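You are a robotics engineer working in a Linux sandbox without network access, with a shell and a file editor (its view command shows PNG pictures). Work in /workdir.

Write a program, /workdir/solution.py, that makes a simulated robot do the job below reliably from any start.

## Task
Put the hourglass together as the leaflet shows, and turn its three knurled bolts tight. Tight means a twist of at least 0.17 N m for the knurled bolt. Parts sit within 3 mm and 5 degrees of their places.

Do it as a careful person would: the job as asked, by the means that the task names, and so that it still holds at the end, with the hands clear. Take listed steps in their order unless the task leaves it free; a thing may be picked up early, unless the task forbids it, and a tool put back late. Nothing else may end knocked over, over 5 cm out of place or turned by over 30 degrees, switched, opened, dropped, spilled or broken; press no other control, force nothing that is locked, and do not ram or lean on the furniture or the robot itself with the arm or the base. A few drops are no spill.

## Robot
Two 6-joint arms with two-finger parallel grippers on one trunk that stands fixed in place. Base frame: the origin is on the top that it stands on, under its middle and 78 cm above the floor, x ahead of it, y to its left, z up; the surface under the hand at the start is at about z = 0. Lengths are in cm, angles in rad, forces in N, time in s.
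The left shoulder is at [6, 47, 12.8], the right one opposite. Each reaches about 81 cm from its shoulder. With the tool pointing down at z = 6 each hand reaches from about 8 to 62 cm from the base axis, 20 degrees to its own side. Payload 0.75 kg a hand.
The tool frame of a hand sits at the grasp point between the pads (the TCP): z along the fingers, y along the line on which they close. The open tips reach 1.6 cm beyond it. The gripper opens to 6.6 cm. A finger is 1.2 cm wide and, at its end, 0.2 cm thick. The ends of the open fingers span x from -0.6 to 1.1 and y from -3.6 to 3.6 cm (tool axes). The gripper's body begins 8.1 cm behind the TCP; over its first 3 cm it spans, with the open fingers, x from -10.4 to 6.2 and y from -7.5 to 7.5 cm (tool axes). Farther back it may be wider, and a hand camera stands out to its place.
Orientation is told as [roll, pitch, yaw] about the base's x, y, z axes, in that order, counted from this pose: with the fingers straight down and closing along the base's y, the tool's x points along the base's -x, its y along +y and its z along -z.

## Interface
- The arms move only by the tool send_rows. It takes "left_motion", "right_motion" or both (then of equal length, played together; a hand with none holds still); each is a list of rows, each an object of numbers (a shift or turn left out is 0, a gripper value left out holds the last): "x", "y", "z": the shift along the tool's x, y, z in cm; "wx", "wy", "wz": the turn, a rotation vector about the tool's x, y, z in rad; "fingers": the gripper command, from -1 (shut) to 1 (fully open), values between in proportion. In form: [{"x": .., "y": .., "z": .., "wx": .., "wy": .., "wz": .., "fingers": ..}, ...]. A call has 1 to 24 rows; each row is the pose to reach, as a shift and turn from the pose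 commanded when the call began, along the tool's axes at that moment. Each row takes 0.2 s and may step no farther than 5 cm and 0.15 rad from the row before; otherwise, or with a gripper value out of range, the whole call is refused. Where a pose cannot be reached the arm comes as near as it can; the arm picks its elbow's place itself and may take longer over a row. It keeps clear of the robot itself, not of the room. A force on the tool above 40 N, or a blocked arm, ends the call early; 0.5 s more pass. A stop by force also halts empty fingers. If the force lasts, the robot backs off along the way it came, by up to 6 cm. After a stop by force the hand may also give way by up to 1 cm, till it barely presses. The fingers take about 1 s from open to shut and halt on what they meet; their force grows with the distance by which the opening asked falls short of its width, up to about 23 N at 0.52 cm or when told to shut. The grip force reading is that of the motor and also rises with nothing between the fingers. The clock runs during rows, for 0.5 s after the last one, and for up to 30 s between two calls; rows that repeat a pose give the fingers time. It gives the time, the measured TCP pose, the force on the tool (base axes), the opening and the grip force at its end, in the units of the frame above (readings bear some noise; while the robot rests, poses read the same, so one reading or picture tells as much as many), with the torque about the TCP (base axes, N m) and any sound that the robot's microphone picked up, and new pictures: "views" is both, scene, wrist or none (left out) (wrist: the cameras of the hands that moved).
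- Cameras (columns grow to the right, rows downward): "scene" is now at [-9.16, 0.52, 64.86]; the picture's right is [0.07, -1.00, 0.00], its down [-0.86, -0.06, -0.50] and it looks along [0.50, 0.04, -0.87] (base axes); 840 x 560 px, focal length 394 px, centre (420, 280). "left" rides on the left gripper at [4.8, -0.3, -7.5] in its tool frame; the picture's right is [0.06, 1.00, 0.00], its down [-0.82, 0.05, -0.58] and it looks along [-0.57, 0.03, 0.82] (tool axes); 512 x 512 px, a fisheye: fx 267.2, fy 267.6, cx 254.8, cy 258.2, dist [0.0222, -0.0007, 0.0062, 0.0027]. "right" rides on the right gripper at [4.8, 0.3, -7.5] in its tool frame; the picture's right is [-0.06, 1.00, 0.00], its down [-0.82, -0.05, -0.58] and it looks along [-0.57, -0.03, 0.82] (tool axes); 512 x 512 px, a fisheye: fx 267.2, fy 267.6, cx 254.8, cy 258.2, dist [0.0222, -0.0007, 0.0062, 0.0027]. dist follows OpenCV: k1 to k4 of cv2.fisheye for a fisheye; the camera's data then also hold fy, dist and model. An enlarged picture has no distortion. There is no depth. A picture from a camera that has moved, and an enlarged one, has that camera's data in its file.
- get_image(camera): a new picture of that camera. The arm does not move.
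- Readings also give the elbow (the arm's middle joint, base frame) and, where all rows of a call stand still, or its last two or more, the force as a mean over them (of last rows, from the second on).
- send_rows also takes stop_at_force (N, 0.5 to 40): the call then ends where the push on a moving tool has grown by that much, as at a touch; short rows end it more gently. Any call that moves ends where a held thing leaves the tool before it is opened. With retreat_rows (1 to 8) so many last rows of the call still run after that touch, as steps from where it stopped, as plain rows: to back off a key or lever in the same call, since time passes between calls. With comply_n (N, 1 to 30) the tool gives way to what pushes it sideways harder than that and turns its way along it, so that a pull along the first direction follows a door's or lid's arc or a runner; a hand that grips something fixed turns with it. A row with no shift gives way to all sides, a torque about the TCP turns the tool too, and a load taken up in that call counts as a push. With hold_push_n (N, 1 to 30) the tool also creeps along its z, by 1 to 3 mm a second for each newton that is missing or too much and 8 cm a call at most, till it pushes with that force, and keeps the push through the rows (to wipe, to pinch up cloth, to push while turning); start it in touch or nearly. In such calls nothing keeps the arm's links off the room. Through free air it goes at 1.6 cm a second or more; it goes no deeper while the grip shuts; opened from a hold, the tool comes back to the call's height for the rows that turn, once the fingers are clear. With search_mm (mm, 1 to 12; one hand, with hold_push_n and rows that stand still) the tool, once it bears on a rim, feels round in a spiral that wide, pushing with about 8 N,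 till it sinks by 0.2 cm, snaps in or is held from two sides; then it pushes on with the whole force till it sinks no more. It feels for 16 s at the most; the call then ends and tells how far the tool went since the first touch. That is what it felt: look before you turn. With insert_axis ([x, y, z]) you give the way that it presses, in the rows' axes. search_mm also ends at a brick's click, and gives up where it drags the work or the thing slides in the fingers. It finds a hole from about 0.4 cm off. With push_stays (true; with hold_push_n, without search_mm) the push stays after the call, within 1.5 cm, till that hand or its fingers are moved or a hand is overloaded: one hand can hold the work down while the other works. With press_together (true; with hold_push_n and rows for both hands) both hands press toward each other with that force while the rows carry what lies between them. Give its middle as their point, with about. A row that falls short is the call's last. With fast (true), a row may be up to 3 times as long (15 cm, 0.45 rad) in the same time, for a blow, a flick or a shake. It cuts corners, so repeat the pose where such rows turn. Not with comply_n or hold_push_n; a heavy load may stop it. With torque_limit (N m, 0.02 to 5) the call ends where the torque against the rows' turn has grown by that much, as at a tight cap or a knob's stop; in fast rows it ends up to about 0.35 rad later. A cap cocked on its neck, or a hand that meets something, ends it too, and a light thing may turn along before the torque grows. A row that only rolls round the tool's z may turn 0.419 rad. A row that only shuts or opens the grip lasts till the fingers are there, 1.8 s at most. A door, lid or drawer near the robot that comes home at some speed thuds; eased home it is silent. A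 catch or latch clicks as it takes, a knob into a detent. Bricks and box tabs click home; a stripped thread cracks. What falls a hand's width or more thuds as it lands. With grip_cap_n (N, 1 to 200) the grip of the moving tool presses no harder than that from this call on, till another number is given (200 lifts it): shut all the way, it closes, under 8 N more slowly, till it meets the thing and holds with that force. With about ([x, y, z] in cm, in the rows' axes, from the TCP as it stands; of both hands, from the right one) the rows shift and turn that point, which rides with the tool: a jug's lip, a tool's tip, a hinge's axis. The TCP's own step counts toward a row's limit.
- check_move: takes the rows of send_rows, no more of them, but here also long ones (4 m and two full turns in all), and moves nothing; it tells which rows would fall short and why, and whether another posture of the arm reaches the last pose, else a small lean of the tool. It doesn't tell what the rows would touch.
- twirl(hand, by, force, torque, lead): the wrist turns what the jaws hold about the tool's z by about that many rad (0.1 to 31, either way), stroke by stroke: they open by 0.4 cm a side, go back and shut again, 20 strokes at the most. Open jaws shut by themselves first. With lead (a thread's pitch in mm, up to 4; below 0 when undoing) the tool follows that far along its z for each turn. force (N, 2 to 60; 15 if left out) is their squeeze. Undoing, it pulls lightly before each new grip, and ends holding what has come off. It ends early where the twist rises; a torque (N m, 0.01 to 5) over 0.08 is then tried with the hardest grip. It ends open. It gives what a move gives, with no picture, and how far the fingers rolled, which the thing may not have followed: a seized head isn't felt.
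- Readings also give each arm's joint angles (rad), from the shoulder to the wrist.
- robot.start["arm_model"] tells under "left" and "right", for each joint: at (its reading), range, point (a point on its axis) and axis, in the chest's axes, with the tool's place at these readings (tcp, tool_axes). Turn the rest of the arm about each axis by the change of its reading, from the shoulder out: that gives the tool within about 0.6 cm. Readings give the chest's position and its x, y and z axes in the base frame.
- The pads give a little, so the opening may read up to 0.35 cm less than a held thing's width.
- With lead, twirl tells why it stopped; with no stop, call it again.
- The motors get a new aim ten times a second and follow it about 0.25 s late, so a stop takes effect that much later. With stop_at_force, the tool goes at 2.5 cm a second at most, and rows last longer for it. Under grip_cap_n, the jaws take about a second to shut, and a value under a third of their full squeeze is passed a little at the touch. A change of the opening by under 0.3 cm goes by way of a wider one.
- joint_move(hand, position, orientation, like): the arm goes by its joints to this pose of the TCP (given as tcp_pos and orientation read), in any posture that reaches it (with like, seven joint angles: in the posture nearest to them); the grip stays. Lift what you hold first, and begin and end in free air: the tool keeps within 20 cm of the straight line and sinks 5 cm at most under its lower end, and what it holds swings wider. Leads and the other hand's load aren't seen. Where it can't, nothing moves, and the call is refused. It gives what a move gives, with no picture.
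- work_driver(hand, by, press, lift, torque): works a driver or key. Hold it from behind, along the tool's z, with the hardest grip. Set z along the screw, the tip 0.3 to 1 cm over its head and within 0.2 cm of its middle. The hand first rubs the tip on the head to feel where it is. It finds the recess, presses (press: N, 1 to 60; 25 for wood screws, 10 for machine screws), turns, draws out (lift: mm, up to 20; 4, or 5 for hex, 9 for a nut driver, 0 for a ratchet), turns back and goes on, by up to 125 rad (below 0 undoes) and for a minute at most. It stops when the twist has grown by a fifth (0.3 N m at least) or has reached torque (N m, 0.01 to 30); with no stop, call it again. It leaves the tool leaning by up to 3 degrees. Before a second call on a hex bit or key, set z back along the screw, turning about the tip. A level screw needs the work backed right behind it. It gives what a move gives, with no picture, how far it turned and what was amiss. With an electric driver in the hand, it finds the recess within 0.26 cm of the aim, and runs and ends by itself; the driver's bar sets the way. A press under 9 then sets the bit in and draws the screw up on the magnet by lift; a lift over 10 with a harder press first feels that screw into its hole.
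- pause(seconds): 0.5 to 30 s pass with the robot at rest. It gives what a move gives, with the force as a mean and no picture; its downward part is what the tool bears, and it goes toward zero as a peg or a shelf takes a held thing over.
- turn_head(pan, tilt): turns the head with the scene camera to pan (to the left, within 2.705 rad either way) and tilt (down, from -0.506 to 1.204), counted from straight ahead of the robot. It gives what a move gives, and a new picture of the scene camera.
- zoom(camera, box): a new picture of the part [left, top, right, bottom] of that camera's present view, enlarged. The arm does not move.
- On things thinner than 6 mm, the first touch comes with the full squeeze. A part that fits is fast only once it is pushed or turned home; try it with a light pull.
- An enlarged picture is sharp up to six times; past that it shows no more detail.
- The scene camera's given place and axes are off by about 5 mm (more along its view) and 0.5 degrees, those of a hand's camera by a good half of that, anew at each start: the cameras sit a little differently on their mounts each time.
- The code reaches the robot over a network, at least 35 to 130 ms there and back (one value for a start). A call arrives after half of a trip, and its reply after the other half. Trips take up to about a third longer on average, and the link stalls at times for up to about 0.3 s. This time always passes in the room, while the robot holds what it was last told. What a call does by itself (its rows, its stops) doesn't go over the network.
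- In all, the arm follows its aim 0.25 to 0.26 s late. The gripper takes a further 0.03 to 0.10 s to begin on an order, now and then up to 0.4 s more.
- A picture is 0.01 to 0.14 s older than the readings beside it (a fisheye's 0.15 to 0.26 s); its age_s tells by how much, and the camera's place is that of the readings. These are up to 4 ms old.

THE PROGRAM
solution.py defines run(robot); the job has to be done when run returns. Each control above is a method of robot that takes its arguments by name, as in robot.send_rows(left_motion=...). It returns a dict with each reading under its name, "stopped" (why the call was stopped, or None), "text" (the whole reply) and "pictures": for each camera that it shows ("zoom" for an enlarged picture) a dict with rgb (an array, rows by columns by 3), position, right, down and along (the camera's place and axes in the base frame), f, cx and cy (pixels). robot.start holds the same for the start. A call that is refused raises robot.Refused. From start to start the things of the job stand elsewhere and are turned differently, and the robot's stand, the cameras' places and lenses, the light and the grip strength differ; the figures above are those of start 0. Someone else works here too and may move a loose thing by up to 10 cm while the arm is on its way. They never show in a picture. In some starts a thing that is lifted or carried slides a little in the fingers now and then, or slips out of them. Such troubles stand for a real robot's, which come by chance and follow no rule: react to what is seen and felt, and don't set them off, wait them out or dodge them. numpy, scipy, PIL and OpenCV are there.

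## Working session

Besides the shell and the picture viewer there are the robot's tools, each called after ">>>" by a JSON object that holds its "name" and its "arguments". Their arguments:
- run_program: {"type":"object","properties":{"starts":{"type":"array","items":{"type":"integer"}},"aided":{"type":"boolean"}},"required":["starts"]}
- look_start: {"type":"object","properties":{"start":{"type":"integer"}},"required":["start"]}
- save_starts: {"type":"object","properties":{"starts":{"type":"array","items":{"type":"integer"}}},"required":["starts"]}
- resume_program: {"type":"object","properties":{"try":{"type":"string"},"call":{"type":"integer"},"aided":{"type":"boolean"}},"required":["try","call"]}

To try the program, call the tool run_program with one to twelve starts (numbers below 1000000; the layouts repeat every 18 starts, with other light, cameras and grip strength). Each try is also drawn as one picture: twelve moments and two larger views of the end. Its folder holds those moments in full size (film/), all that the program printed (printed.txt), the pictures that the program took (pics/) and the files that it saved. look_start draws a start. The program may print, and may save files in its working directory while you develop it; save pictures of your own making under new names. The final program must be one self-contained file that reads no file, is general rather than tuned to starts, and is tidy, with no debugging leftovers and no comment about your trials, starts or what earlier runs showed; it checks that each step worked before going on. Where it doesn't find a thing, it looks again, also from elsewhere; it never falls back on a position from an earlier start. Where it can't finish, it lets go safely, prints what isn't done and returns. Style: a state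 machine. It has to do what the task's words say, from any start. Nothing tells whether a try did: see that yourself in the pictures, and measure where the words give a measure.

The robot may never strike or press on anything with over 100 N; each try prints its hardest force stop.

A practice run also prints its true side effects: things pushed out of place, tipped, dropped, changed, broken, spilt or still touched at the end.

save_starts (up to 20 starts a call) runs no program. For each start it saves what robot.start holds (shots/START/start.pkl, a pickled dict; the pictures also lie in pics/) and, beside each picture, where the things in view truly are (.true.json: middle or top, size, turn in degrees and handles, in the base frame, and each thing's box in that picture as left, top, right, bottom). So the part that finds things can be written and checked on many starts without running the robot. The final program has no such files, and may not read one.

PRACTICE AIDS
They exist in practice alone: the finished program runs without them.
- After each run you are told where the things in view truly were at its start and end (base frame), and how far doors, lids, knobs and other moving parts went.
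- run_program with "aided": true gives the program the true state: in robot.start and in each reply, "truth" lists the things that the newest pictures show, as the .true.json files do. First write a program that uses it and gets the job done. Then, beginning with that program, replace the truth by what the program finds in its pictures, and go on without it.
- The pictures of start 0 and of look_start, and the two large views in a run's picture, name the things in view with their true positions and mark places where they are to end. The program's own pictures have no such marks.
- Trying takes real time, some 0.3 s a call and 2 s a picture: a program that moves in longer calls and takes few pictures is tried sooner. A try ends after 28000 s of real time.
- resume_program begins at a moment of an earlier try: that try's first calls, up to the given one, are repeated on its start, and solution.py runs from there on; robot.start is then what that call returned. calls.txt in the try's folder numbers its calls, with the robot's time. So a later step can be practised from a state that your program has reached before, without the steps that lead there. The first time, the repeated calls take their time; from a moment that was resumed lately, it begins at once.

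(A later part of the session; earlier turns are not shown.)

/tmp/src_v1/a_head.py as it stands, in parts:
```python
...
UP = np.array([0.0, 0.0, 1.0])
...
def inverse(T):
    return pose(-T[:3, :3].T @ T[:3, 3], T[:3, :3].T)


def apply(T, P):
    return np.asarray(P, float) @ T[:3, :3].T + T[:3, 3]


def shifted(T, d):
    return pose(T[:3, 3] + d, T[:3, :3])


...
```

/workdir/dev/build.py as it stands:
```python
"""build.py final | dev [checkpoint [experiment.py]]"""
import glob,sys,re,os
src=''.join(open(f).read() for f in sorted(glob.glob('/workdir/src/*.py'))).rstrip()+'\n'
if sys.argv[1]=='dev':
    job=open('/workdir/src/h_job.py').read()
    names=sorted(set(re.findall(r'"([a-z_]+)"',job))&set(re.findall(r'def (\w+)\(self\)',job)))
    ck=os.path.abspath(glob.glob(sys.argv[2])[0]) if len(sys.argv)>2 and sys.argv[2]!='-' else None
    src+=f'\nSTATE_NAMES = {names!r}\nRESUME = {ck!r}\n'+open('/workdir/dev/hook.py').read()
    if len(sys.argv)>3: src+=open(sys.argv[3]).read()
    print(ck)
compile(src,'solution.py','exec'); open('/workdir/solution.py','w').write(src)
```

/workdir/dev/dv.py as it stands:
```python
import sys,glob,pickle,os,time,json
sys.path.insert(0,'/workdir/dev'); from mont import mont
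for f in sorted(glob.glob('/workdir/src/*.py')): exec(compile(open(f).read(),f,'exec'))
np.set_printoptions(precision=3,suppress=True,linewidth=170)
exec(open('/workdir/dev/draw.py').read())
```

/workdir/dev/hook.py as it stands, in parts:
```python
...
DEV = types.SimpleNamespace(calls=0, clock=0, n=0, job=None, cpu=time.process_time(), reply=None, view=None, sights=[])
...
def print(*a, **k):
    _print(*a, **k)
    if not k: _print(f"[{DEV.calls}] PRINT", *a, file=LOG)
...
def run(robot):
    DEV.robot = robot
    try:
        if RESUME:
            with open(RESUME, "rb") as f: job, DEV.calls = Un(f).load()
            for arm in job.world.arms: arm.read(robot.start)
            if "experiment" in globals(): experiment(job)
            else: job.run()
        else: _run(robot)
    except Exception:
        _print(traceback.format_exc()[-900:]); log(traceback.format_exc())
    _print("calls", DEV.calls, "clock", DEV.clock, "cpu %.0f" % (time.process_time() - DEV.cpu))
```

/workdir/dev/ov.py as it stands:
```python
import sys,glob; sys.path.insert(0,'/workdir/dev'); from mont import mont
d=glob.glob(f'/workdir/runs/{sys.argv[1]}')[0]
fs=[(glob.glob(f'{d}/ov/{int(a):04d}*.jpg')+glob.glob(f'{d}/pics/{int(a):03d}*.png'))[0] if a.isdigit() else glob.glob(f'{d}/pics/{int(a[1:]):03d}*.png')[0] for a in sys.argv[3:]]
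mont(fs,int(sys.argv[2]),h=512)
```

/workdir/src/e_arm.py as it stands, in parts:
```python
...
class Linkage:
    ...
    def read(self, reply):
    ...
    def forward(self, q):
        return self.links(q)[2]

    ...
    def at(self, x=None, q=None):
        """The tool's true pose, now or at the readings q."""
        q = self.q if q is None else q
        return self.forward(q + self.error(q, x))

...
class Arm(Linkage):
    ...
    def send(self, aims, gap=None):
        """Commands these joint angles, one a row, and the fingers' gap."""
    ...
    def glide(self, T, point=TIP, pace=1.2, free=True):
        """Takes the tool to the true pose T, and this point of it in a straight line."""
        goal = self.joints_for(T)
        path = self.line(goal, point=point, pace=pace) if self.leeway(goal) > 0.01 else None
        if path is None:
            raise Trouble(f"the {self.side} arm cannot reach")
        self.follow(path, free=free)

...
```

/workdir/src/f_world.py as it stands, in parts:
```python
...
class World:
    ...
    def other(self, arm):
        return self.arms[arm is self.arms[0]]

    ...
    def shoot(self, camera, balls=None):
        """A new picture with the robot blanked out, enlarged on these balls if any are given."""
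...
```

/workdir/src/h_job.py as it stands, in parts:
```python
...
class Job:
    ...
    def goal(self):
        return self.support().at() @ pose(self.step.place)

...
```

View /workdir/start0/pics/000_scene.png

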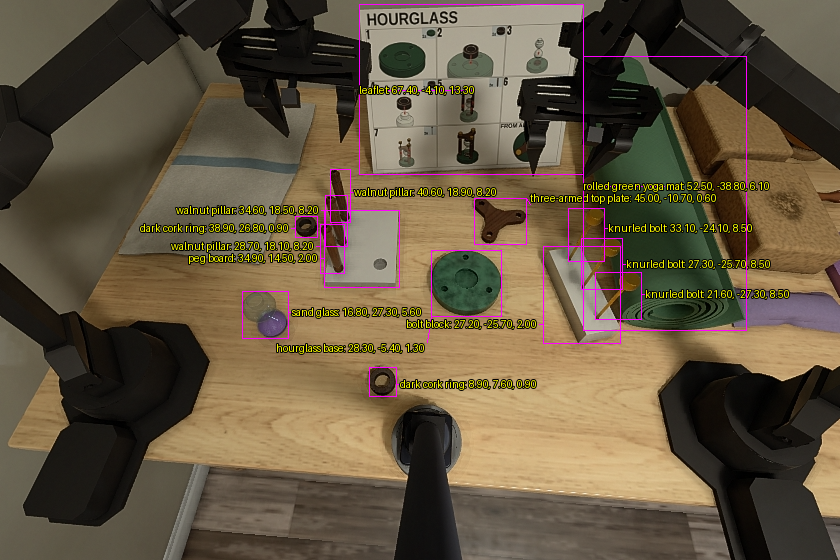

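```bash
cd /workdir && ls runs && ls runs/009_start0 runs/009_start0/ck && sed -n '/\[295 /,$p' runs/009_start0/log.txt | cut -c1-190 | head -120
```

```text
002_start0
003_start0
004_start0
005_start0
005_start1
005_start3
005_start8
006_start0
007_start0
007_start8
008_start0
008_start8
009_start0
009_start3
009_start5
009_start8
010_start0
runs/009_start0:
calls.txt
ck
film
film.png
log.txt
ov
pics
printed.txt
solution.py

runs/009_start0/ck:
0032_choose.pkl
0032_survey.pkl
0039_grip.pkl
0042_carry.pkl
0047_align.pkl
0055_insert.pkl
0059_release.pkl
0063_choose.pkl
0070_grip.pkl
0073_carry.pkl
0077_align.pkl
0091_insert.pkl
0094_release.pkl
0098_choose.pkl
0109_grip.pkl
0112_carry.pkl
0117_align.pkl
0124_insert.pkl
0127_release.pkl
0131_choose.pkl
0141_grip.pkl
0144_carry.pkl
0149_align.pkl
0167_insert.pkl
0170_release.pkl
0174_choose.pkl
0182_grip.pkl
0185_carry.pkl
0191_align.pkl
0201_insert.pkl
0204_release.pkl
0208_choose.pkl
0215_grip.pkl
0218_carry.pkl
0223_align.pkl
0242_insert.pkl
0246_release.pkl
0250_choose.pkl
0262_grip.pkl
0265_carry.pkl
0272_align.pkl
0288_insert.pkl
0291_release.pkl
0295_choose.pkl
0303_grip.pkl
0306_carry.pkl
0310_align.pkl
0321_insert.pkl
0328_align.pkl
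0352_insert.pkl
0359_align.pkl
0367_insert.pkl
0374_align.pkl
0383_insert.pkl
0390_align.pkl
0411_insert.pkl
0418_align.pkl
0434_insert.pkl
[295 441s]   see l base 1: True n 21 sup 0.86 sur 0.5 dbt 2.7 off [-0.04  0.01 -0.01] [ 0.     0.001 -0.001] (wide 0.96)
[295 441s]   see l pillar 1: True n 104 sup 0.90 sur 0.9 dbt 1.0 off [ 0.01 -0.02 -0.01] [0.001 0.    0.001] 
[295 441s]   see l pillar 3: True n 88 sup 0.93 sur 0.6 dbt 0.7 off [-0.01  0.    0.01] [-0.    -0.001 -0.   ] 
[295 441s]   see l pillar 2: hidden
[295 441s]   see l top plate 1: True n 200 sup 0.71 sur 2.0 dbt 1.9 off [-0.01 -0.01  0.06] [ 0.011  0.004 -0.002] (wide 0.76)
[295 441s]   MISS [-0.02   0.075  0.041] lean [ 0.001 -0.005] yaw -0.002 [True, True]
[295 441s] STATE choose step 6 cpu 41 right top plate 1
[295 441s]   grasp right knurled bolt 1 tool z [ 0.28  0.28 -0.92] q [ 0.69 -0.24  2.09  0.01  0.9  -0.1 ]
[295 441s] STATE approach step 7 cpu 42 right knurled bolt 1
[296 447s]   move r n=17 tip [ 33.1  -23.96  19.03] err [0.07 0.02 0.09] dq [-2.  1. -3.  1.  1. -1.] F [1.7 0.8 2.1] gap 4.24 0.1
[297 447s]   see r knurled bolt 1: True n 184 sup 0.79 sur 1.6 dbt 9.2 off [ 0.44  0.26 -0.05] [ 0.018  0.014 -0.   ] 
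[298 449s]   move r n=3 tip [ 33.55 -23.71  17.01] err [-0.01  0.12 -0.11] dq [ 7.  4. -1. -9. -2. 13.] F [0.6 0.6 0.7] gap 4.24 0.1
[299 449s]   see r knurled bolt 1: True n 186 sup 0.81 sur 0.6 dbt 1.3 off [ 0.05  0.05 -0.01] [ 0.005 -0.005  0.   ] 
[300 451s]   move r n=3 tip [ 33.66 -23.84  14.89] err [ 0.09 -0.03 -0.18] dq [-4.  7. -2.  5.  1. -9.] F [0.1 1.4 0.1] gap 4.24 0.1
[301 451s]   see r knurled bolt 1: True n 189 sup 0.79 sur 0.9 dbt 1.4 off [0.04 0.05 0.02] [ 0.007 -0.005 -0.   ] 
[302 453s]   move r n=1 tip [ 33.44 -23.81  15.17] err [-0.14  0.01  0.09] dq [ 4. -5.  2. -4.  1.  4.] F [1.4 1.5 0. ] gap 4.24 0.0
[303 454s]   move r n=1 tip [ 33.63 -23.83  15.24] err [ 0.06 -0.01  0.16] dq [ -4.  -5.   1.   7.  -4. -11.] F [-1.2 -1.2 -0.7] gap 4.24 0.2
[303 454s] STATE grip step 7 cpu 42 right knurled bolt 1
[304 456s]   fingers r 0.00 -> 2.38 f 23.5 shift [ 0.05 -0.    0.07]
[305 458s]   move r n=8 tip [ 33.68 -23.87  20.  ] err [ 0.   -0.05 -0.2 ] dq [-1.  3.  3. -1. -1.  9.] F [-0.7  0.2 -3.3] gap 2.38 23.6
[306 458s]   see r knurled bolt 1: True n 164 sup 0.97 sur 0.8 dbt 4.5 off [ 0.06 -0.04  0.01] [0.006 0.001 0.   ] 
[306 458s] STATE carry step 7 cpu 42 right knurled bolt 1
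[307 463s]   move r n=14 tip [32.96 -4.84 31.95] err [-0.17  0.07  0.05] dq [ 3.  1. -4.  1.  4. -1.] F [ 0.1  0.3 -2. ] gap 2.38 23.3
[308 465s]   move l n=5 tip [35.79  4.39 22.1 ] err [-0.02 -0.09  0.17] dq [ 1.  1. -6.  1.  2. -0.] F [-2.4  2.  -1.5] gap 6.56 0.1
[309 465s]   see r base 1: True n 78 sup 0.87 sur 0.9 dbt 1.7 off [-0.11 -0.09 -0.03] [-0.002  0.002  0.   ] 
[309 465s]   see r pillar 1: True n 64 sup 0.80 sur 0.8 dbt 0.3 off [ 0.01 -0.02  0.02] [ 0.    -0.    -0.001] 
[309 465s]   see r pillar 3: hidden
[309 465s]   see r pillar 2: hidden
[309 465s]   see r top plate 1: True n 204 sup 0.92 sur 2.0 dbt 0.7 off [ 0.06 -0.    0.08] [-0.001  0.001 -0.001] 
[309 465s]   see r knurled bolt 1: True n 159 sup 0.98 sur 0.8 dbt 0.8 off [-0.02  0.01  0.  ] [-0.002  0.003  0.   ] 
[310 465s]   see l base 1: True n 29 sup 0.96 sur 0.5 dbt 2.1 off [-0.07  0.03 -0.02] [ 0.001  0.001 -0.001] (wide 0.96)
[310 465s]   see l pillar 1: True n 105 sup 0.80 sur 0.9 dbt 0.5 off [ 0.   -0.03 -0.01] [0.001 0.    0.001] 
[310 465s]   see l pillar 3: True n 80 sup 1.00 sur 0.8 dbt 0.5 off [-0.01  0.01  0.01] [ 0.    -0.001 -0.   ] 
[310 465s]   see l pillar 2: hidden
[310 465s]   see l top plate 1: True n 210 sup 0.85 sur 0.4 dbt 0.8 off [ 0.   -0.01  0.01] [ 0.001 -0.001  0.   ] 
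[310 465s]   see l knurled bolt 1: True n 166 sup 0.85 sur 1.4 dbt 0.7 off [0.01 0.01 0.02] [0.002 0.004 0.   ] 
[310 465s]   MISS [-0.176  0.106 15.462] lean [ 0.006 -0.001]  [True, True]
[310 465s] STATE align step 7 cpu 43 right knurled bolt 1
[311 468s]   move r n=4 tip [33.24 -5.06 30.46] err [ 0.08 -0.04 -0.43] dq [-2.  2. 10.  0. -3.  1.] F [-0.5  0.6 -1.6] gap 2.38 22.7
[312 469s]   move r n=1 tip [33.11 -4.88 31.07] err [-0.06  0.12  0.18] dq [ 2.  1. -7.  2.  1. -4.] F [1.5 2.1 1.2] gap 2.38 23.7
[313 471s]   move r n=1 tip [33.31 -4.99 31.03] err [0.14 0.01 0.15] dq [-1. -1. -2. -2. -4. -0.] F [2.2 3.7 2. ] gap 2.38 23.3
[314 472s]   move r n=1 tip [33.02 -5.01 30.71] err [-0.16 -0.01 -0.18] dq [2. 1. 3. 0. 4. 4.] F [0.7 1.2 0.3] gap 2.38 22.8
[315 472s]   see r base 1: True n 89 sup 0.90 sur 0.7 dbt 1.5 off [-0.08  0.03  0.  ] [0.    0.001 0.   ] 
[315 472s]   see r pillar 1: True n 74 sup 0.72 sur 0.6 dbt 0.3 off [ 0.   -0.02  0.01] [ 0.    -0.    -0.001] 
[315 472s]   see r pillar 3: hidden
[315 472s]   see r pillar 2: True n 26 sup 0.58 sur 0.3 dbt 0.5 off [ 0.01 -0.01 -0.  ] [-0.  0. -0.] (wide 0.64)
[315 472s]   see r top plate 1: True n 204 sup 0.90 sur 0.5 dbt 0.4 off [ 0.01 -0.    0.02] [-0. -0.  0.] 
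[315 472s]   see r knurled bolt 1: True n 159 sup 0.96 sur 0.8 dbt 0.7 off [-0.   -0.01 -0.01] [-0.004 -0.002  0.   ] 
[316 472s]   see l base 1: True n 50 sup 0.84 sur 0.4 dbt 1.6 off [ 0.04  0.   -0.02] [ 0.    -0.001  0.   ] (wide 0.87)
[316 472s]   see l pillar 1: True n 117 sup 0.83 sur 0.7 dbt 0.4 off [-0.   -0.02  0.  ] [ 0. -0.  0.] 
[316 472s]   see l pillar 3: True n 91 sup 1.00 sur 0.5 dbt 0.5 off [-0.01 -0.01  0.  ] [ 0.    -0.001 -0.   ] 
[316 472s]   see l pillar 2: hidden
[316 472s]   see l top plate 1: True n 208 sup 0.86 sur 0.4 dbt 0.6 off [-0. -0. -0.] [ 0.    -0.001  0.001] 
[316 472s]   see l knurled bolt 1: True n 166 sup 0.94 sur 1.8 dbt 0.6 off [-0.04  0.    0.03] [0.001 0.004 0.   ] 
[316 472s]   MISS [-0.178 -0.218 14.221] lean [0.008 0.006]  [True, True]
[317 475s]   move r n=2 tip [33.29 -5.05 30.43] err [ 0.12 -0.03 -0.01] dq [-3. -1.  2.  1. -4.  2.] F [2.1 3.8 1.4] gap 2.38 22.9
[318 476s]   move r n=1 tip [33.13 -5.12 30.56] err [-0.04 -0.1   0.12] dq [-1. -0. -5.  2.  8. -4.] F [-2.3 -3.7 -3.7] gap 2.38 22.7
[319 478s]   move r n=1 tip [33.2  -5.03 30.33] err [ 0.02 -0.01 -0.11] dq [-1. -0.  4.  2. -3. -4.] F [2.5 3.1 2.6] gap 2.38 23.5
[320 478s]   see r base 1: True n 87 sup 0.92 sur 0.2 dbt 1.4 off [-0.01  0.02 -0.  ] [0. 0. 0.] 
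[320 478s]   see r pillar 1: True n 77 sup 0.81 sur 0.5 dbt 0.3 off [ 0.   -0.01  0.01] [ 0. -0. -0.] 
[320 478s]   see r pillar 3: hidden
[320 478s]   see r pillar 2: True n 31 sup 0.61 sur 0.3 dbt 0.5 off [ 0.   -0.01  0.  ] [-0.  0. -0.] (wide 0.71)
[320 478s]   see r top plate 1: True n 204 sup 0.90 sur 0.3 dbt 0.4 off [ 0.   -0.    0.01] [-0.    -0.     0.001] 
[320 478s]   see r knurled bolt 1: True n 160 sup 0.97 sur 0.6 dbt 0.7 off [ 0.01 -0.   -0.01] [-0.002 -0.002 -0.   ] 
[321 478s]   see l base 1: True n 46 sup 0.87 sur 0.4 dbt 1.3 off [-0.03 -0.01  0.02] [-0.     0.001 -0.   ] (wide 0.89)
[321 478s]   see l pillar 1: True n 116 sup 0.80 sur 0.5 dbt 0.4 off [-0.01 -0.01  0.  ] [ 0.    -0.001 -0.   ] 
[321 478s]   see l pillar 3: True n 90 sup 1.00 sur 0.6 dbt 0.4 off [-0.01 -0.    0.  ] [-0.    -0.001 -0.   ] 
[321 478s]   see l pillar 2: hidden
[321 478s]   see l top plate 1: True n 205 sup 0.84 sur 0.3 dbt 0.5 off [-0. -0. -0.] [ 0.001 -0.    -0.   ] 
[321 478s]   see l knurled bolt 1: True n 165 sup 0.94 sur 1.7 dbt 0.6 off [-0.04 -0.    0.04] [0.    0.004 0.   ] 
[321 478s]   MISS [ 0.023 -0.123 13.856] lean [ 0.004 -0.002]  [True, True]
[321 478s] STATE insert step 7 cpu 46 right knurled bolt 1
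[322 482s]   move r n=7 tip [32.97 -5.05 29.6 ] err [-0.2  -0.03  1.13] dq [  3. -18.  -4.  -1.  -6.  -1.] F [1.1 1.  6.2] gap 2.38 22.8
[323 484s]   move r n=4 tip [33.19 -5.03 29.55] err [ 0.01 -0.01  1.38] dq [ -0. -18. -11.   0.  -8.  -0.] F [ 0.3  0.2 12.3] gap 2.37 22.6
[324 484s]   see r base 1: True n 87 sup 0.92 sur 0.5 dbt 1.7 off [-0.05 -0.03 -0.02] [-0.001  0.001  0.   ] 
[324 484s]   see r pillar 1: True n 82 sup 0.76 sur 0.8 dbt 0.3 off [ 0.   -0.02  0.01] [ 0.    -0.    -0.001] 
[324 484s]   see r pillar 3: hidden
[324 484s]   see r pillar 2: True n 43 sup 0.78 sur 0.8 dbt 5.1 off [ 0.11 -0.01  0.01] [-0.015  0.027  0.   ] JOLT from 0.48
[324 484s]   see r top plate 1: True n 204 sup 0.72 sur 1.9 dbt 0.4 off [-0.01  0.01 -0.05] [ 0.001 -0.    -0.004] 
[324 484s]   see r knurled bolt 1: True n 147 sup 0.99 sur 0.7 dbt 0.7 off [ 0.01 -0.01 -0.  ] [-0.004 -0.002  0.   ] 
[325 484s]   see l base 1: True n 43 sup 0.91 sur 0.5 dbt 1.0 off [ 0.03 -0.01  0.  ] [-0. -0.  0.] (wide 0.88)
[325 484s]   see l pillar 1: True n 114 sup 0.82 sur 0.8 dbt 0.4 off [ 0.   -0.02 -0.  ] [ 0. -0.  0.] 
[325 484s]   see l pillar 3: True n 89 sup 1.00 sur 2.0 dbt 0.4 off [ 0.02 -0.05 -0.01] [0.001 0.002 0.001] 
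[325 484s]   see l pillar 2: hidden
[325 484s]   see l top plate 1: True n 200 sup 0.85 sur 0.9 dbt 5.4 off [-0.07  0.07  0.05] [-0.002  0.001 -0.024] JOLT from 0.66
[325 484s]   see l knurled bolt 1: True n 150 sup 0.83 sur 4.1 dbt 0.6 off [-0.14 -0.03 -0.02] [-0.005  0.017 -0.   ] 
[325 484s]   MISS [ 0.206  0.233 13.109] lean [-0.011 -0.023]  [True, True]
[325 484s] STATE peck step 7 cpu 47 right knurled bolt 1
[326 487s]   move r n=5 tip [33.15 -5.19 31.07] err [-0.03 -0.13  0.4 ] dq [-1. -3. -9.  0.  8. -0.] F [-2.4 -3.2 -4. ] gap 2.37 23.1
[327 487s]   see r base 1: True n 88 sup 0.91 sur 0.3 dbt 1.4 off [-0.03  0.   -0.  ] [0.    0.001 0.   ] 
[327 487s]   see r pillar 1: True n 68 sup 0.79 sur 0.3 dbt 0.3 off [ 0.   -0.    0.01] [ 0. -0. -0.] 
[327 487s]   see r pillar 3: hidden
[327 487s]   see r pillar 2: True n 83 sup 0.82 sur 0.7 dbt 4.8 off [0.04 0.24 0.04] [-0.044  0.007 -0.   ] JOLT from 0.57
[327 487s]   see r top plate 1: True n 203 sup 0.91 sur 2.5 dbt 1.0 off [ 0.03 -0.04 -0.01] [-0.004  0.002  0.015] 
[327 487s]   see r knurled bolt 1: True n 159 sup 0.95 sur 1.1 dbt 0.8 off [-0.   -0.04 -0.  ] [-0.008 -0.001  0.   ] 
[328 487s]   see l base 1: True n 42 sup 0.90 sur 0.7 dbt 1.0 off [-0.04  0.02 -0.01] [ 0.001  0.001 -0.   ] (wide 0.88)
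[328 487s]   see l pillar 1: True n 116 sup 0.83 sur 0.3 dbt 0.4 off [-0.01 -0.    0.  ] [ 0. -0. -0.] 
[328 487s]   see l pillar 3: True n 89 sup 1.00 sur 0.7 dbt 0.4 off [-0.01  0.    0.  ] [ 0. -0. -0.] 
[328 487s]   see l pillar 2: hidden
[328 487s]   see l top plate 1: True n 210 sup 0.86 sur 1.9 dbt 0.6 off [-0.   -0.02 -0.05] [ 0.003 -0.002  0.002] 
[328 487s]   see l knurled bolt 1: True n 166 sup 0.83 sur 2.9 dbt 0.6 off [-0.08 -0.02  0.03] [-0.003  0.012 -0.   ] 
[328 487s]   MISS [-0.03  -0.393 14.604] lean [0.006 0.005]  [True, True]
[328 487s] STATE align step 7 cpu 48 right knurled bolt 1
[329 490s]   move r n=2 tip [33.22 -5.24 31.07] err [ 0.04 -0.17  0.2 ] dq [-4. -2. -3.  3.  6. -0.] F [-1.3 -1.9 -3.7] gap 2.37 22.5
[330 491s]   move r n=1 tip [33.28 -4.95 30.72] err [ 0.1   0.11 -0.16] dq [ 2.  4. -1. -6. -3.  2.] F [0.7 1.6 0.7] gap 2.37 22.7
[331 493s]   move r n=1 tip [33.18 -5.15 30.64] err [ 0.01 -0.09 -0.23] dq [-3. -3. 12.  4. -5. -1.] F [2.1 1.2 0.5] gap 2.37 23.1
[332 494s]   move r n=1 tip [33.13 -5.   30.91] err [-0.04  0.06  0.04] dq [ 3. -0. -0. -4. -1.  3.] F [-0.2  0.7 -1.7] gap 2.37 23.4
[333 494s]   see r base 1: True n 90 sup 0.91 sur 0.5 dbt 1.6 off [-0.05  0.02  0.  ] [0.    0.001 0.   ] 
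[333 494s]   see r pillar 1: True n 73 sup 0.78 sur 0.4 dbt 0.3 off [ 0.   -0.01  0.01] [ 0. -0. -0.] 
[333 494s]   see r pillar 3: hidden
[333 494s]   see r pillar 2: True n 70 sup 0.79 sur 0.6 dbt 0.7 off [ 0.   -0.02  0.02] [-0.001 -0.    -0.002] 
[333 494s]   see r top plate 1: True n 202 sup 0.90 sur 0.6 dbt 0.4 off [ 0.   -0.   -0.01] [-0.001 -0.     0.002] 
[333 494s]   see r knurled bolt 1: True n 160 sup 0.96 sur 0.9 dbt 0.8 off [-0.01 -0.03 -0.01] [-0.007  0.     0.   ] 
[334 494s]   see l base 1: True n 45 sup 0.89 sur 0.4 dbt 1.2 off [ 0.02  0.02 -0.02] [ 0.001 -0.     0.   ] (wide 0.86)
[334 494s]   see l pillar 1: True n 116 sup 0.82 sur 0.4 dbt 0.4 off [-0.01 -0.01  0.  ] [-0.    -0.001 -0.   ] 
[334 494s]   see l pillar 3: True n 89 sup 1.00 sur 0.6 dbt 0.4 off [-0.01  0.    0.01] [ 0. -0. -0.] 
[334 494s]   see l pillar 2: hidden
[334 494s]   see l top plate 1: True n 210 sup 0.90 sur 1.2 dbt 0.5 off [-0.01 -0.01 -0.02] [ 0.002 -0.002  0.001] 
[334 494s]   see l knurled bolt 1: True n 166 sup 0.87 sur 2.0 dbt 0.6 off [-0.04 -0.01  0.02] [-0.001  0.008  0.   ] 
[334 494s]   MISS [ 0.012 -0.172 14.44 ] lean [0.002 0.003]  [True, True]
```

```bash
cd /workdir && cat dev/x_noise.py; cut -c1-200 runs/010_start0/log.txt | tail -70; cat runs/010_start0/printed.txt | head -80
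```

```text
def _run(robot):
    w = World(robot); data = []
    for arm in w.arms:
        arm.jump(arm.solve(pose([30, -14 * arm.sign, 26], tool_axes(0.9 * arm.sign, 0.4))))
    def go(rows, tag, **k):
        r = w.link.call("send_rows", left_motion=rows, right_motion=rows, **k)
        data.append((tag, r["clock"], rows[-1], [a.forward(a.q) for a in w.arms], [a.q.copy() for a in w.arms], r["text"]))
    go([{"y": 1.0}] * 3, "pre")
    for i in range(6): go([{}] * 2, "zero")
    for i in range(10): go([{"y": 1e-3}] * 2, "tiny")
    for i in range(20): go([{"y": 0.02}] * 2, "s02")
    for i in range(14): go([{"y": 0.05}] * 2, "s05")
    for i in range(12): go([{"y": 0.2}] * 2, "s20")
    for i in range(12): go([{"y": 0.02 * k} for k in range(1, 11)] + [{"y": 0.2}], "s20slow")
    for i in range(16): go([{"y": -0.04}] * 2, "back04")
    for i in range(10): go([{"y": -0.2}] * 2, "stop", stop_at_force=20)
    pickle.dump(data, open("noise.pkl", "wb"))
calls 103 clock 125.0 cpu 0
```

```bash
cd /workdir && cat > /tmp/n.py <<'E'
exec(open('/workdir/dev/dv.py').read())
d=pickle.load(open('/workdir/runs/010_start0/noise.pkl','rb'))
q0=None
for tag,t,row,Ts,qs,text in d:
    if q0 is None: q0=qs; T0=Ts
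    print(f"{tag:8s}",*[ (inverse(T0[i])@Ts[i])[:3,3].round(2) for i in (1,)],*[((qs[i]-q0[i])*1e3).round(1) for i in (1,)])
print(d[3][5])
E
python3 /tmp/n.py
```

```text
pre      [0. 0. 0.] [0. 0. 0. 0. 0. 0.]
zero     [-0.    0.01 -0.02] [ 0.2 -0.2 -0.5 -0.1  0.7  0.2]
zero     [-0.01  0.01 -0.03] [ 0.2 -0.2 -0.8 -0.1  1.   0.2]
zero     [-0.01  0.02 -0.05] [ 0.5 -0.3 -1.3 -0.2  1.6  0.5]
zero     [-0.02 -0.01 -0.08] [-0.1 -0.8 -1.5 -0.   1.3 -0.2]
zero     [-0.01 -0.   -0.09] [-0.  -1.3 -1.3 -0.   1.6 -0.1]
zero     [-0.02 -0.   -0.1 ] [-0.  -1.2 -1.7 -0.   1.9 -0.1]
tiny     [-0.02  0.   -0.12] [ 0.2 -1.4 -2.2 -0.1  2.6  0.1]
tiny     [-0.02  0.   -0.13] [-0.3 -1.4 -2.5  0.9  2.9 -2.5]
tiny     [-0.02  0.02 -0.14] [ 0.3 -3.  -0.5  0.5  0.5 -1.8]
tiny     [-0.02  0.02 -0.16] [ 0.3 -3.  -1.2  0.5  1.2 -1.8]
tiny     [-0.02  0.01 -0.18] [ 0.2 -3.3 -1.3  0.5  1.5 -2. ]
tiny     [-0.02  0.02 -0.19] [ 0.4 -3.4 -1.4  0.4  1.8 -1.8]
tiny     [-0.02  0.02 -0.2 ] [ 0.4 -3.4 -1.8  0.4  2.1 -1.8]
tiny     [-0.02  0.02 -0.22] [ 0.5 -3.9 -1.9  0.4  2.8 -1.7]
tiny     [-0.02  0.02 -0.23] [ 0.5 -3.8 -2.3  0.4  3.1 -1.7]
tiny     [-0.02  0.02 -0.24] [ 0.4 -5.3 -0.5  0.3  0.8 -1.7]
s02      [-0.02  0.02 -0.25] [ 0.7 -5.5 -0.6  0.2  1.1 -1.5]
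s02      [-0.02  0.02 -0.25] [ 0.7 -5.5 -0.6  0.2  1.1 -1.5]
s02      [-0.01  0.15 -0.29] [ 5.1 -5.5 -1.6 -2.5  2.3  5.3]
s02      [-0.    0.16 -0.29] [ 5.1 -6.  -1.1 -2.5  2.2  5.4]
s02      [-0.01  0.16 -0.3 ] [ 5.1 -6.  -1.4 -2.5  2.6  5.4]
s02      [ 0.    0.16 -0.3 ] [ 5.4 -6.2 -1.2 -2.6  2.6  5.7]
s02      [-0.01  0.19 -0.31] [ 6.2 -6.  -1.8 -2.9  2.9  6.5]
s02      [-0.    0.2  -0.31] [ 6.5 -6.1 -1.6 -3.   2.9  6.8]
s02      [-0.    0.2  -0.31] [ 6.6 -7.4  0.3 -3.3  0.3  7. ]
s02      [ 0.01  0.23 -0.28] [ 7.4 -7.2  1.2 -3.6 -0.7  7.9]
s02      [ 0.    0.26 -0.29] [ 8.2 -7.   0.6 -4.  -0.3  8.8]
s02      [ 0.01  0.29 -0.3 ] [ 9.2 -7.3  0.9 -4.4 -0.3  9.8]
s02      [ 0.01  0.32 -0.3 ] [10.2 -7.3  0.9 -4.8 -0.2 10.9]
s02      [ 0.    0.35 -0.31] [11.1 -7.1 -0.  -5.1  0.5 11.8]
s02      [ 0.    0.37 -0.33] [11.8 -7.8  0.7 -5.6 -0.5 12.6]
s02      [-0.01  0.38 -0.34] [12.  -7.5 -0.3 -5.6  0.2 12.8]
s02      [-0.01  0.39 -0.36] [12.5 -7.8 -0.6 -5.8  0.9 13.3]
s02      [ 0.    0.39 -0.37] [12.3 -8.1 -0.3 -5.7  0.8 13.1]
s02      [ 0.01  0.39 -0.36] [12.6 -8.3  0.2 -5.9  0.5 13.4]
s02      [ 0.02  0.39 -0.35] [12.4 -8.6  0.9 -5.8  0.1 13.2]
s05      [ 0.02  0.42 -0.36] [13.5 -8.5  0.5 -6.2  0.5 14.4]
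s05      [ 0.03  0.53 -0.36] [16.7 -8.5  0.8 -7.6  0.3 17.9]
s05      [ 0.03  0.54 -0.37] [17.  -8.7  0.7 -7.7  0.6 18.1]
s05      [ 0.03  0.65 -0.39] [ 20.7  -8.5  -0.1 -10.1   1.5  24.2]
s05      [ 0.03  0.66 -0.39] [ 21.1  -8.4  -0.2 -10.2   1.5  24.6]
s05      [ 0.03  0.72 -0.41] [ 22.5  -9.7   1.1 -10.2  -0.5  24.1]
s05      [ 0.02  0.79 -0.43] [ 24.6  -9.2  -0.2 -11.1   0.3  26.3]
s05      [ 0.02  0.79 -0.43] [23.4 -9.4 -0.  -8.5  0.1 24.3]
s05      [ 0.03  0.91 -0.47] [ 28.2  -9.7  -0.6 -12.6   1.4  30.1]
s05      [ 0.03  1.   -0.46] [ 31.   -9.3  -0.8 -13.7   1.3  33. ]
s05      [ 0.02  1.01 -0.47] [ 31.2  -9.   -1.8 -13.8   2.   33.2]
s05      [ 0.01  1.03 -0.48] [ 30.9 -10.1  -0.3 -11.8  -0.6  32.3]
s05      [ 0.01  1.07 -0.48] [ 32.  -10.1  -0.4 -12.3  -0.5  33.4]
s05      [ 0.02  1.15 -0.49] [ 34.4 -10.2  -0.6 -13.3  -0.1  36. ]
s20      [ 0.03  1.42 -0.55] [ 42.6 -10.2  -2.3 -16.7   2.   44.6]
s20      [ 0.03  1.51 -0.54] [ 46.4  -9.6  -2.6 -20.1   2.1  51.2]
s20      [ 0.05  1.74 -0.56] [ 52.9 -10.4  -1.5 -22.1   0.   57.9]
s20      [ 0.04  1.89 -0.58] [ 56.9  -9.9  -2.7 -22.9   0.9  60. ]
s20      [ 0.07  2.14 -0.61] [ 65.8 -10.6  -2.4 -28.9   1.   70.2]
s20      [ 0.07  2.29 -0.64] [ 70.3  -9.9  -4.1 -30.8   2.3  74.9]
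s20      [ 0.09  2.54 -0.63] [ 78.   -9.1  -4.3 -34.    2.3  83.2]
s20      [ 0.15  2.69 -0.67] [ 82.7 -10.8  -3.1 -36.    3.1  88.1]
s20      [ 0.15  2.87 -0.72] [ 88.1 -10.2  -5.1 -38.2   4.8  93.8]
s20      [ 0.13  3.12 -0.78] [ 95.6  -9.   -8.8 -41.3   7.8 101.6]
s20      [ 0.15  3.33 -0.8 ] [102.1  -9.8  -7.8 -44.4   6.  108.7]
s20      [ 0.12  3.55 -0.86] [107.7  -9.7  -9.3 -45.    5.6 113.9]
s20slow  [ 0.11  3.7  -0.91] [112.4  -8.9 -11.8 -46.9   7.7 118.8]
s20slow  [ 0.11  3.92 -0.92] [118.9  -8.3 -12.9 -49.8   7.7 125.7]
s20slow  [ 0.11  4.09 -0.78] [125.   -3.3 -14.9 -55.    8.8 133.3]
s20slow  [ 0.09  4.3  -0.85] [129.7  -3.8 -16.1 -54.2   8.3 137.2]
s20slow  [ 0.06  4.46 -0.87] [134.2  -1.8 -19.4 -56.    9.9 141.9]
s20slow  [ 0.08  4.71 -0.86] [142.9  -0.4 -20.2 -61.7  10.6 151.8]
s20slow  [ 0.06  4.82 -0.82] [145.8   1.6 -21.5 -63.   10.1 155. ]
s20slow  [ 0.06  5.06 -0.86] [152.9   2.8 -24.1 -65.8  12.3 162.3]
s20slow  [ 0.08  5.29 -0.92] [160.    3.2 -26.3 -68.7  14.7 169.6]
s20slow  [ 0.09  5.51 -0.87] [166.2   5.4 -27.1 -71.3  13.9 176.3]
s20slow  [ 0.09  5.64 -0.86] [170.1   5.3 -26.1 -73.5  11.5 180.8]
s20slow  [ 0.08  5.84 -0.9 ] [175.9   6.8 -29.2 -75.9  13.6 186.8]
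back04   [ 0.07  5.84 -0.9 ] [176.1   7.1 -29.5 -75.9  13.7 186.9]
back04   [ 0.07  5.85 -0.89] [176.2   7.4 -29.8 -76.   13.7 187. ]
back04   [ 0.07  5.85 -0.88] [176.2   7.4 -29.5 -76.   13.4 187. ]
back04   [ 0.06  5.86 -0.86] [176.1   9.2 -31.3 -75.4  15.4 186.8]
back04   [ 0.05  5.82 -0.85] [175.7   8.4 -29.9 -76.6  13.  188.7]
back04   [ 0.04  5.74 -0.85] [173.2   7.8 -29.2 -75.6  12.7 186. ]
back04   [ 0.04  5.73 -0.85] [172.9   7.9 -29.4 -75.5  12.7 185.7]
back04   [ 0.03  5.71 -0.85] [172.2   7.9 -29.3 -75.2  12.6 185. ]
back04   [ 0.03  5.69 -0.84] [172.4   9.4 -31.2 -76.8  15.4 185.7]
back04   [ 0.03  5.65 -0.84] [171.4   9.2 -31.3 -76.3  15.6 184.6]
back04   [-0.    5.57 -0.81] [168.7   9.8 -31.3 -75.2  14.8 181.8]
back04   [-0.01  5.4  -0.81] [164.    8.5 -29.9 -73.3  14.1 176.8]
back04   [-0.01  5.4  -0.81] [163.7   8.7 -30.1 -73.2  14.1 176.5]
back04   [-0.01  5.4  -0.81] [163.7   8.7 -30.1 -73.2  14.1 176.5]
back04   [-0.02  5.39 -0.8 ] [163.4   8.8 -30.2 -73.1  14.1 176.3]
back04   [-0.02  5.37 -0.79] [162.8   8.8 -29.9 -72.8  13.7 175.6]
stop     [-0.08  5.14 -0.76] [155.   10.2 -31.6 -68.2  15.  165. ]
stop     [-0.11  4.8  -0.74] [146.1   9.2 -30.2 -66.7  14.2 156.4]
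stop     [-0.12  4.72 -0.7 ] [143.9  10.1 -30.5 -66.3  14.5 156.2]
stop     [-0.12  4.58 -0.69] [138.8   9.  -28.9 -62.2  13.1 150.1]
stop     [-0.15  4.38 -0.63] [132.5  10.1 -29.3 -59.2  13.8 143.4]
stop     [-0.15  4.15 -0.63] [125.1   9.2 -28.6 -55.   14.1 133.3]
stop     [-0.18  4.01 -0.61] [121.4   8.9 -27.7 -54.6  12.3 131.6]
stop     [-0.12  3.79 -0.48] [114.6   9.5 -24.8 -51.   12.1 124.4]
stop     [-0.11  3.72 -0.45] [112.7   9.1 -23.3 -50.3  10.9 122.5]
stop     [-0.07  3.49 -0.37] [106.9   8.8 -20.4 -49.6  10.3 117.1]
clock: 7.2
left_tcp_pos: [30.84, 14.28, 25.53]
left_orientation: [0.0, -0.389, -0.898]
left_ft_force: [1.6, -2.7, 0.6]
left_mean force: [1.4, -2.12, 0.6]
left_ft_torque: [0.08, 0.04, 0.01]
left_finger_gap: 6.61
left_grasp_force: 0.1
left_joint angles: [0.927, -0.08, 0.0, 1.623, -0.012, 1.211, 0.03]
left_elbow: [8.13, 44.43, 43.11]
right_tcp_pos: [29.35, -13.24, 25.69]
right_orientation: [0.002, -0.393, 0.899]
right_ft_force: [1.6, 0.8, -0.3]
right_mean force: [1.15, 0.89, 0.15]
right_ft_torque: [0.0, -0.03, 0.0]
right_finger_gap: 6.6
right_grasp_force: 0.1
right_joint angles: [0.979, -0.084, 0.0, 1.623, -0.031, 1.211, 0.084]
right_elbow: [7.72, -44.03, 42.89]
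left joints allow a turn about the tool's z of: [2.967, -2.967]
right joints allow a turn about the tool's z of: [2.967, -3.142]
chest position: [0.01, -0.01, 12.8]
chest axes: [[1.0, 0.0, 0.0], [0.0, 1.0, 0.0], [0.0, 0.0, 1.0]]
head pan, tilt: [0.075, 1.045]
```

```bash
cd /workdir && ls runs/009_start0/pics | sed -n '150,175p' | tr '\n' ' '; cat dev/mont.py; python3 dev/ov.py 009_start0 2 309 310 320 321; sed -n '305,325p' runs/009_start0/calls.txt | cut -c1-160
```

```text
198_zoom.png 202_zoom.json 202_zoom.png 203_zoom.json 203_zoom.png 206_left.json 206_left.png 208_left.json 208_left.png 212_left.json 212_left.png 215_left.json 215_left.png 221_zoom.json 221_zoom.png 222_zoom.json 222_zoom.png 226_zoom.json 226_zoom.png 227_zoom.json 227_zoom.png 232_zoom.json 232_zoom.png 233_zoom.json 233_zoom.png 235_zoom.json import sys
from PIL import Image
def mont(files,cols,out='/tmp/a.png',h=None):
    ims=[Image.open(f).convert('RGB') if isinstance(f,str) else Image.fromarray(f) for f in files]
    if h: ims=[i.resize((int(i.width*h/i.height),h),Image.LANCZOS) for i in ims]
    w=max(i.width for i in ims); hh=max(i.height for i in ims)
    W=Image.new('RGB',(w*cols,hh*((len(ims)+cols-1)//cols)))
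    for k,i in enumerate(ims): W.paste(i,((k%cols)*w,(k//cols)*hh))
    W.save(out)
if __name__=='__main__':
    import glob
    d=glob.glob(f'/workdir/runs/{sys.argv[1]}*')[0]
    mont([glob.glob(f'{d}/pics/{a}*.png')[0] for a in sys.argv[3:]],int(sys.argv[2]))
305 458.4 s send_rows
306 458.5 s get_image
307 462.7 s send_rows
308 465.0 s send_rows
309 465.1 s zoom
310 465.5 s zoom
311 468.0 s send_rows
312 469.4 s send_rows
313 470.8 s send_rows
314 472.2 s send_rows
315 472.3 s zoom
316 472.9 s zoom
317 475.0 s send_rows
318 476.4 s send_rows
319 477.8 s send_rows
320 477.9 s zoom
321 478.6 s zoom
322 481.7 s send_rows
323 483.7 s send_rows
324 483.8 s zoom
325 484.4 s zoom
```

View /tmp/a.png

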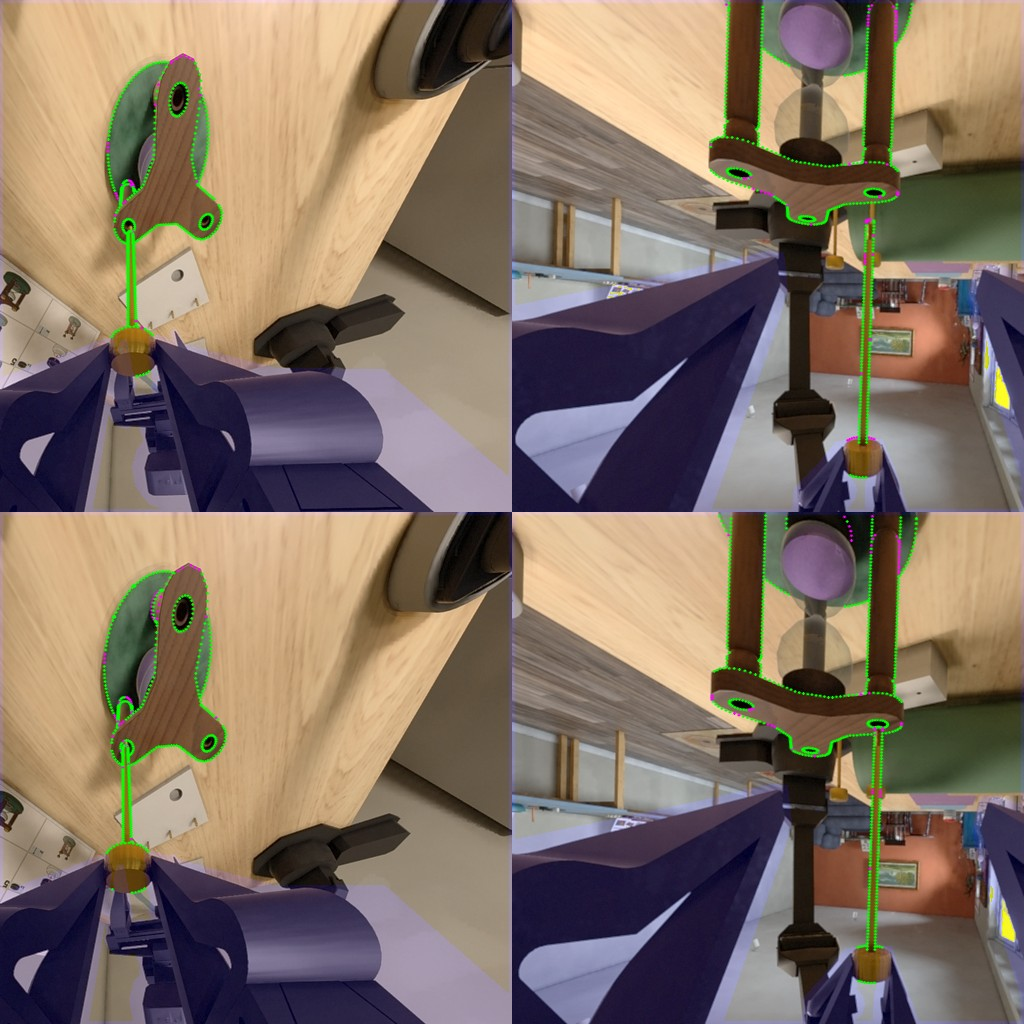

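```bash
cd /workdir && cat > dev/x_inch.py <<'E'

def experiment(job):
    w, arm = job.world, job.arm; other = w.other(arm); data = []
    hole = job.goal()[:3, 3] + UP * 13.4
    for cam in (arm.camera, other.camera): w.shoot(cam, np.array([[*hole, 1.0]]))
    arm.glide(shifted(arm.at(), UP * 2.0), job.foot())
    foot = job.foot()
    def go(aim, tag):
        arm.send([(arm.aim + aim) / 2, aim, aim]); data.append((tag, DEV.clock, arm.aim.copy(), arm.q.copy(), apply(arm.forward(arm.q), foot), apply(arm.forward(arm.aim), foot), DEV.reply[arm.side + "_joint angles"], DEV.reply[arm.side + "_orientation"], DEV.reply[arm.side + "_tcp_pos"]))
    for j, step, n in ((4, 1e-3, 14), (3, 1e-3, 12), (5, 2e-3, 10), (0, 1e-3, 14), (2, 2e-3, 12), (1, 4e-3, 12)):
        for s in (1, -1):
            for i in range(n): go(arm.aim + np.eye(6)[j] * s * step * (-1 if j == 1 else 1), f"j{j}")
    pickle.dump(data, open("inch.pkl", "wb"))
E
sed -i 's/traceback.format_exc()\[-900:\]/traceback.format_exc()[-400:]/' dev/hook.py
python3 dev/build.py dev 'runs/009_start0/ck/0310_align.pkl' dev/x_inch.py
```

```text
/workdir/runs/009_start0/ck/0310_align.pkl
```

>>> {"name": "resume_program", "arguments": {"try": "009_start0", "call": 310, "aided": true}}

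```text
start 0: the program ran to its end; ended at 645 s after 151 calls; force stops 0; side effects: hourglass bolt2 is still touched; picture: runs/011_start0/film.png
truly, at the start (base frame, cm): hourglass base middle [28.3, -5.4, 1.3], turned -87.0 degrees; dark cork ring middle [8.9, 7.6, 0.9], turned -57.0 degrees; dark cork ring middle [38.9, 26.8, 0.9], turned -47.0 degrees; sand glass middle [16.8, 27.3, 5.6], turned -3.0 degrees; walnut pillar middle [28.7, 18.1, 8.2], turned -86.0 degrees; walnut pillar middle [34.6, 18.5, 8.2], turned -86.0 degrees; walnut pillar middle [40.6, 18.9, 8.2], turned -86.0 degrees; three-armed top plate middle [45.0, -10.7, 0.6], turned -49.0 degrees; knurled bolt middle [21.6, -27.3, 8.5], turned -74.0 degrees; knurled bolt middle [27.3, -25.7, 8.5], turned -74.0 degrees; knurled bolt middle [33.1, -24.1, 8.5], turned -74.0 degrees; bolt block middle [27.2, -25.7, 2.0], turned -74.0 degrees; peg board middle [34.9, 14.5, 2.0], turned -86.0 degrees; rolled green yoga mat middle [52.5, -38.8, 6.1], its own corners [[83.0, -35.7, 5.6], [22.0, -35.7, 5.5], [22.0, -50.2, 6.1], [83.0, -50.2, 6.2]], 11% lying open; leaflet middle [67.4, -4.1, 13.3], turned -82.0 degrees
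truly, at the end (base frame, cm): hourglass base middle [28.3, -5.4, 1.3], turned -87.0 degrees; dark cork ring middle [28.3, -5.5, 2.6], turned -40.0 degrees; dark cork ring middle [28.2, -5.5, 13.3], turned 45.0 degrees; sand glass middle [28.3, -5.5, 8.0], turned -1.0 degrees; walnut pillar middle [32.9, -5.2, 8.4], turned -40.0 degrees; walnut pillar middle [25.8, -1.6, 8.4], turned -99.0 degrees; walnut pillar middle [26.1, -9.5, 8.4], turned -171.0 degrees; three-armed top plate middle [27.6, -4.4, 14.8], turned 33.0 degrees; knurled bolt middle [21.6, -27.3, 8.5], turned -74.0 degrees; knurled bolt middle [27.3, -25.7, 8.5], turned -74.0 degrees; knurled bolt middle [32.6, -5.4, 27.8], turned -57.0 degrees; peg board middle [34.9, 14.5, 2.0], turned -86.0 degrees; leaflet middle [67.4, -4.1, 13.3], turned -82.0 degrees; bolt block middle [27.2, -25.7, 2.0], turned -74.0 degrees
calls 461 clock 644.7 cpu 1
```

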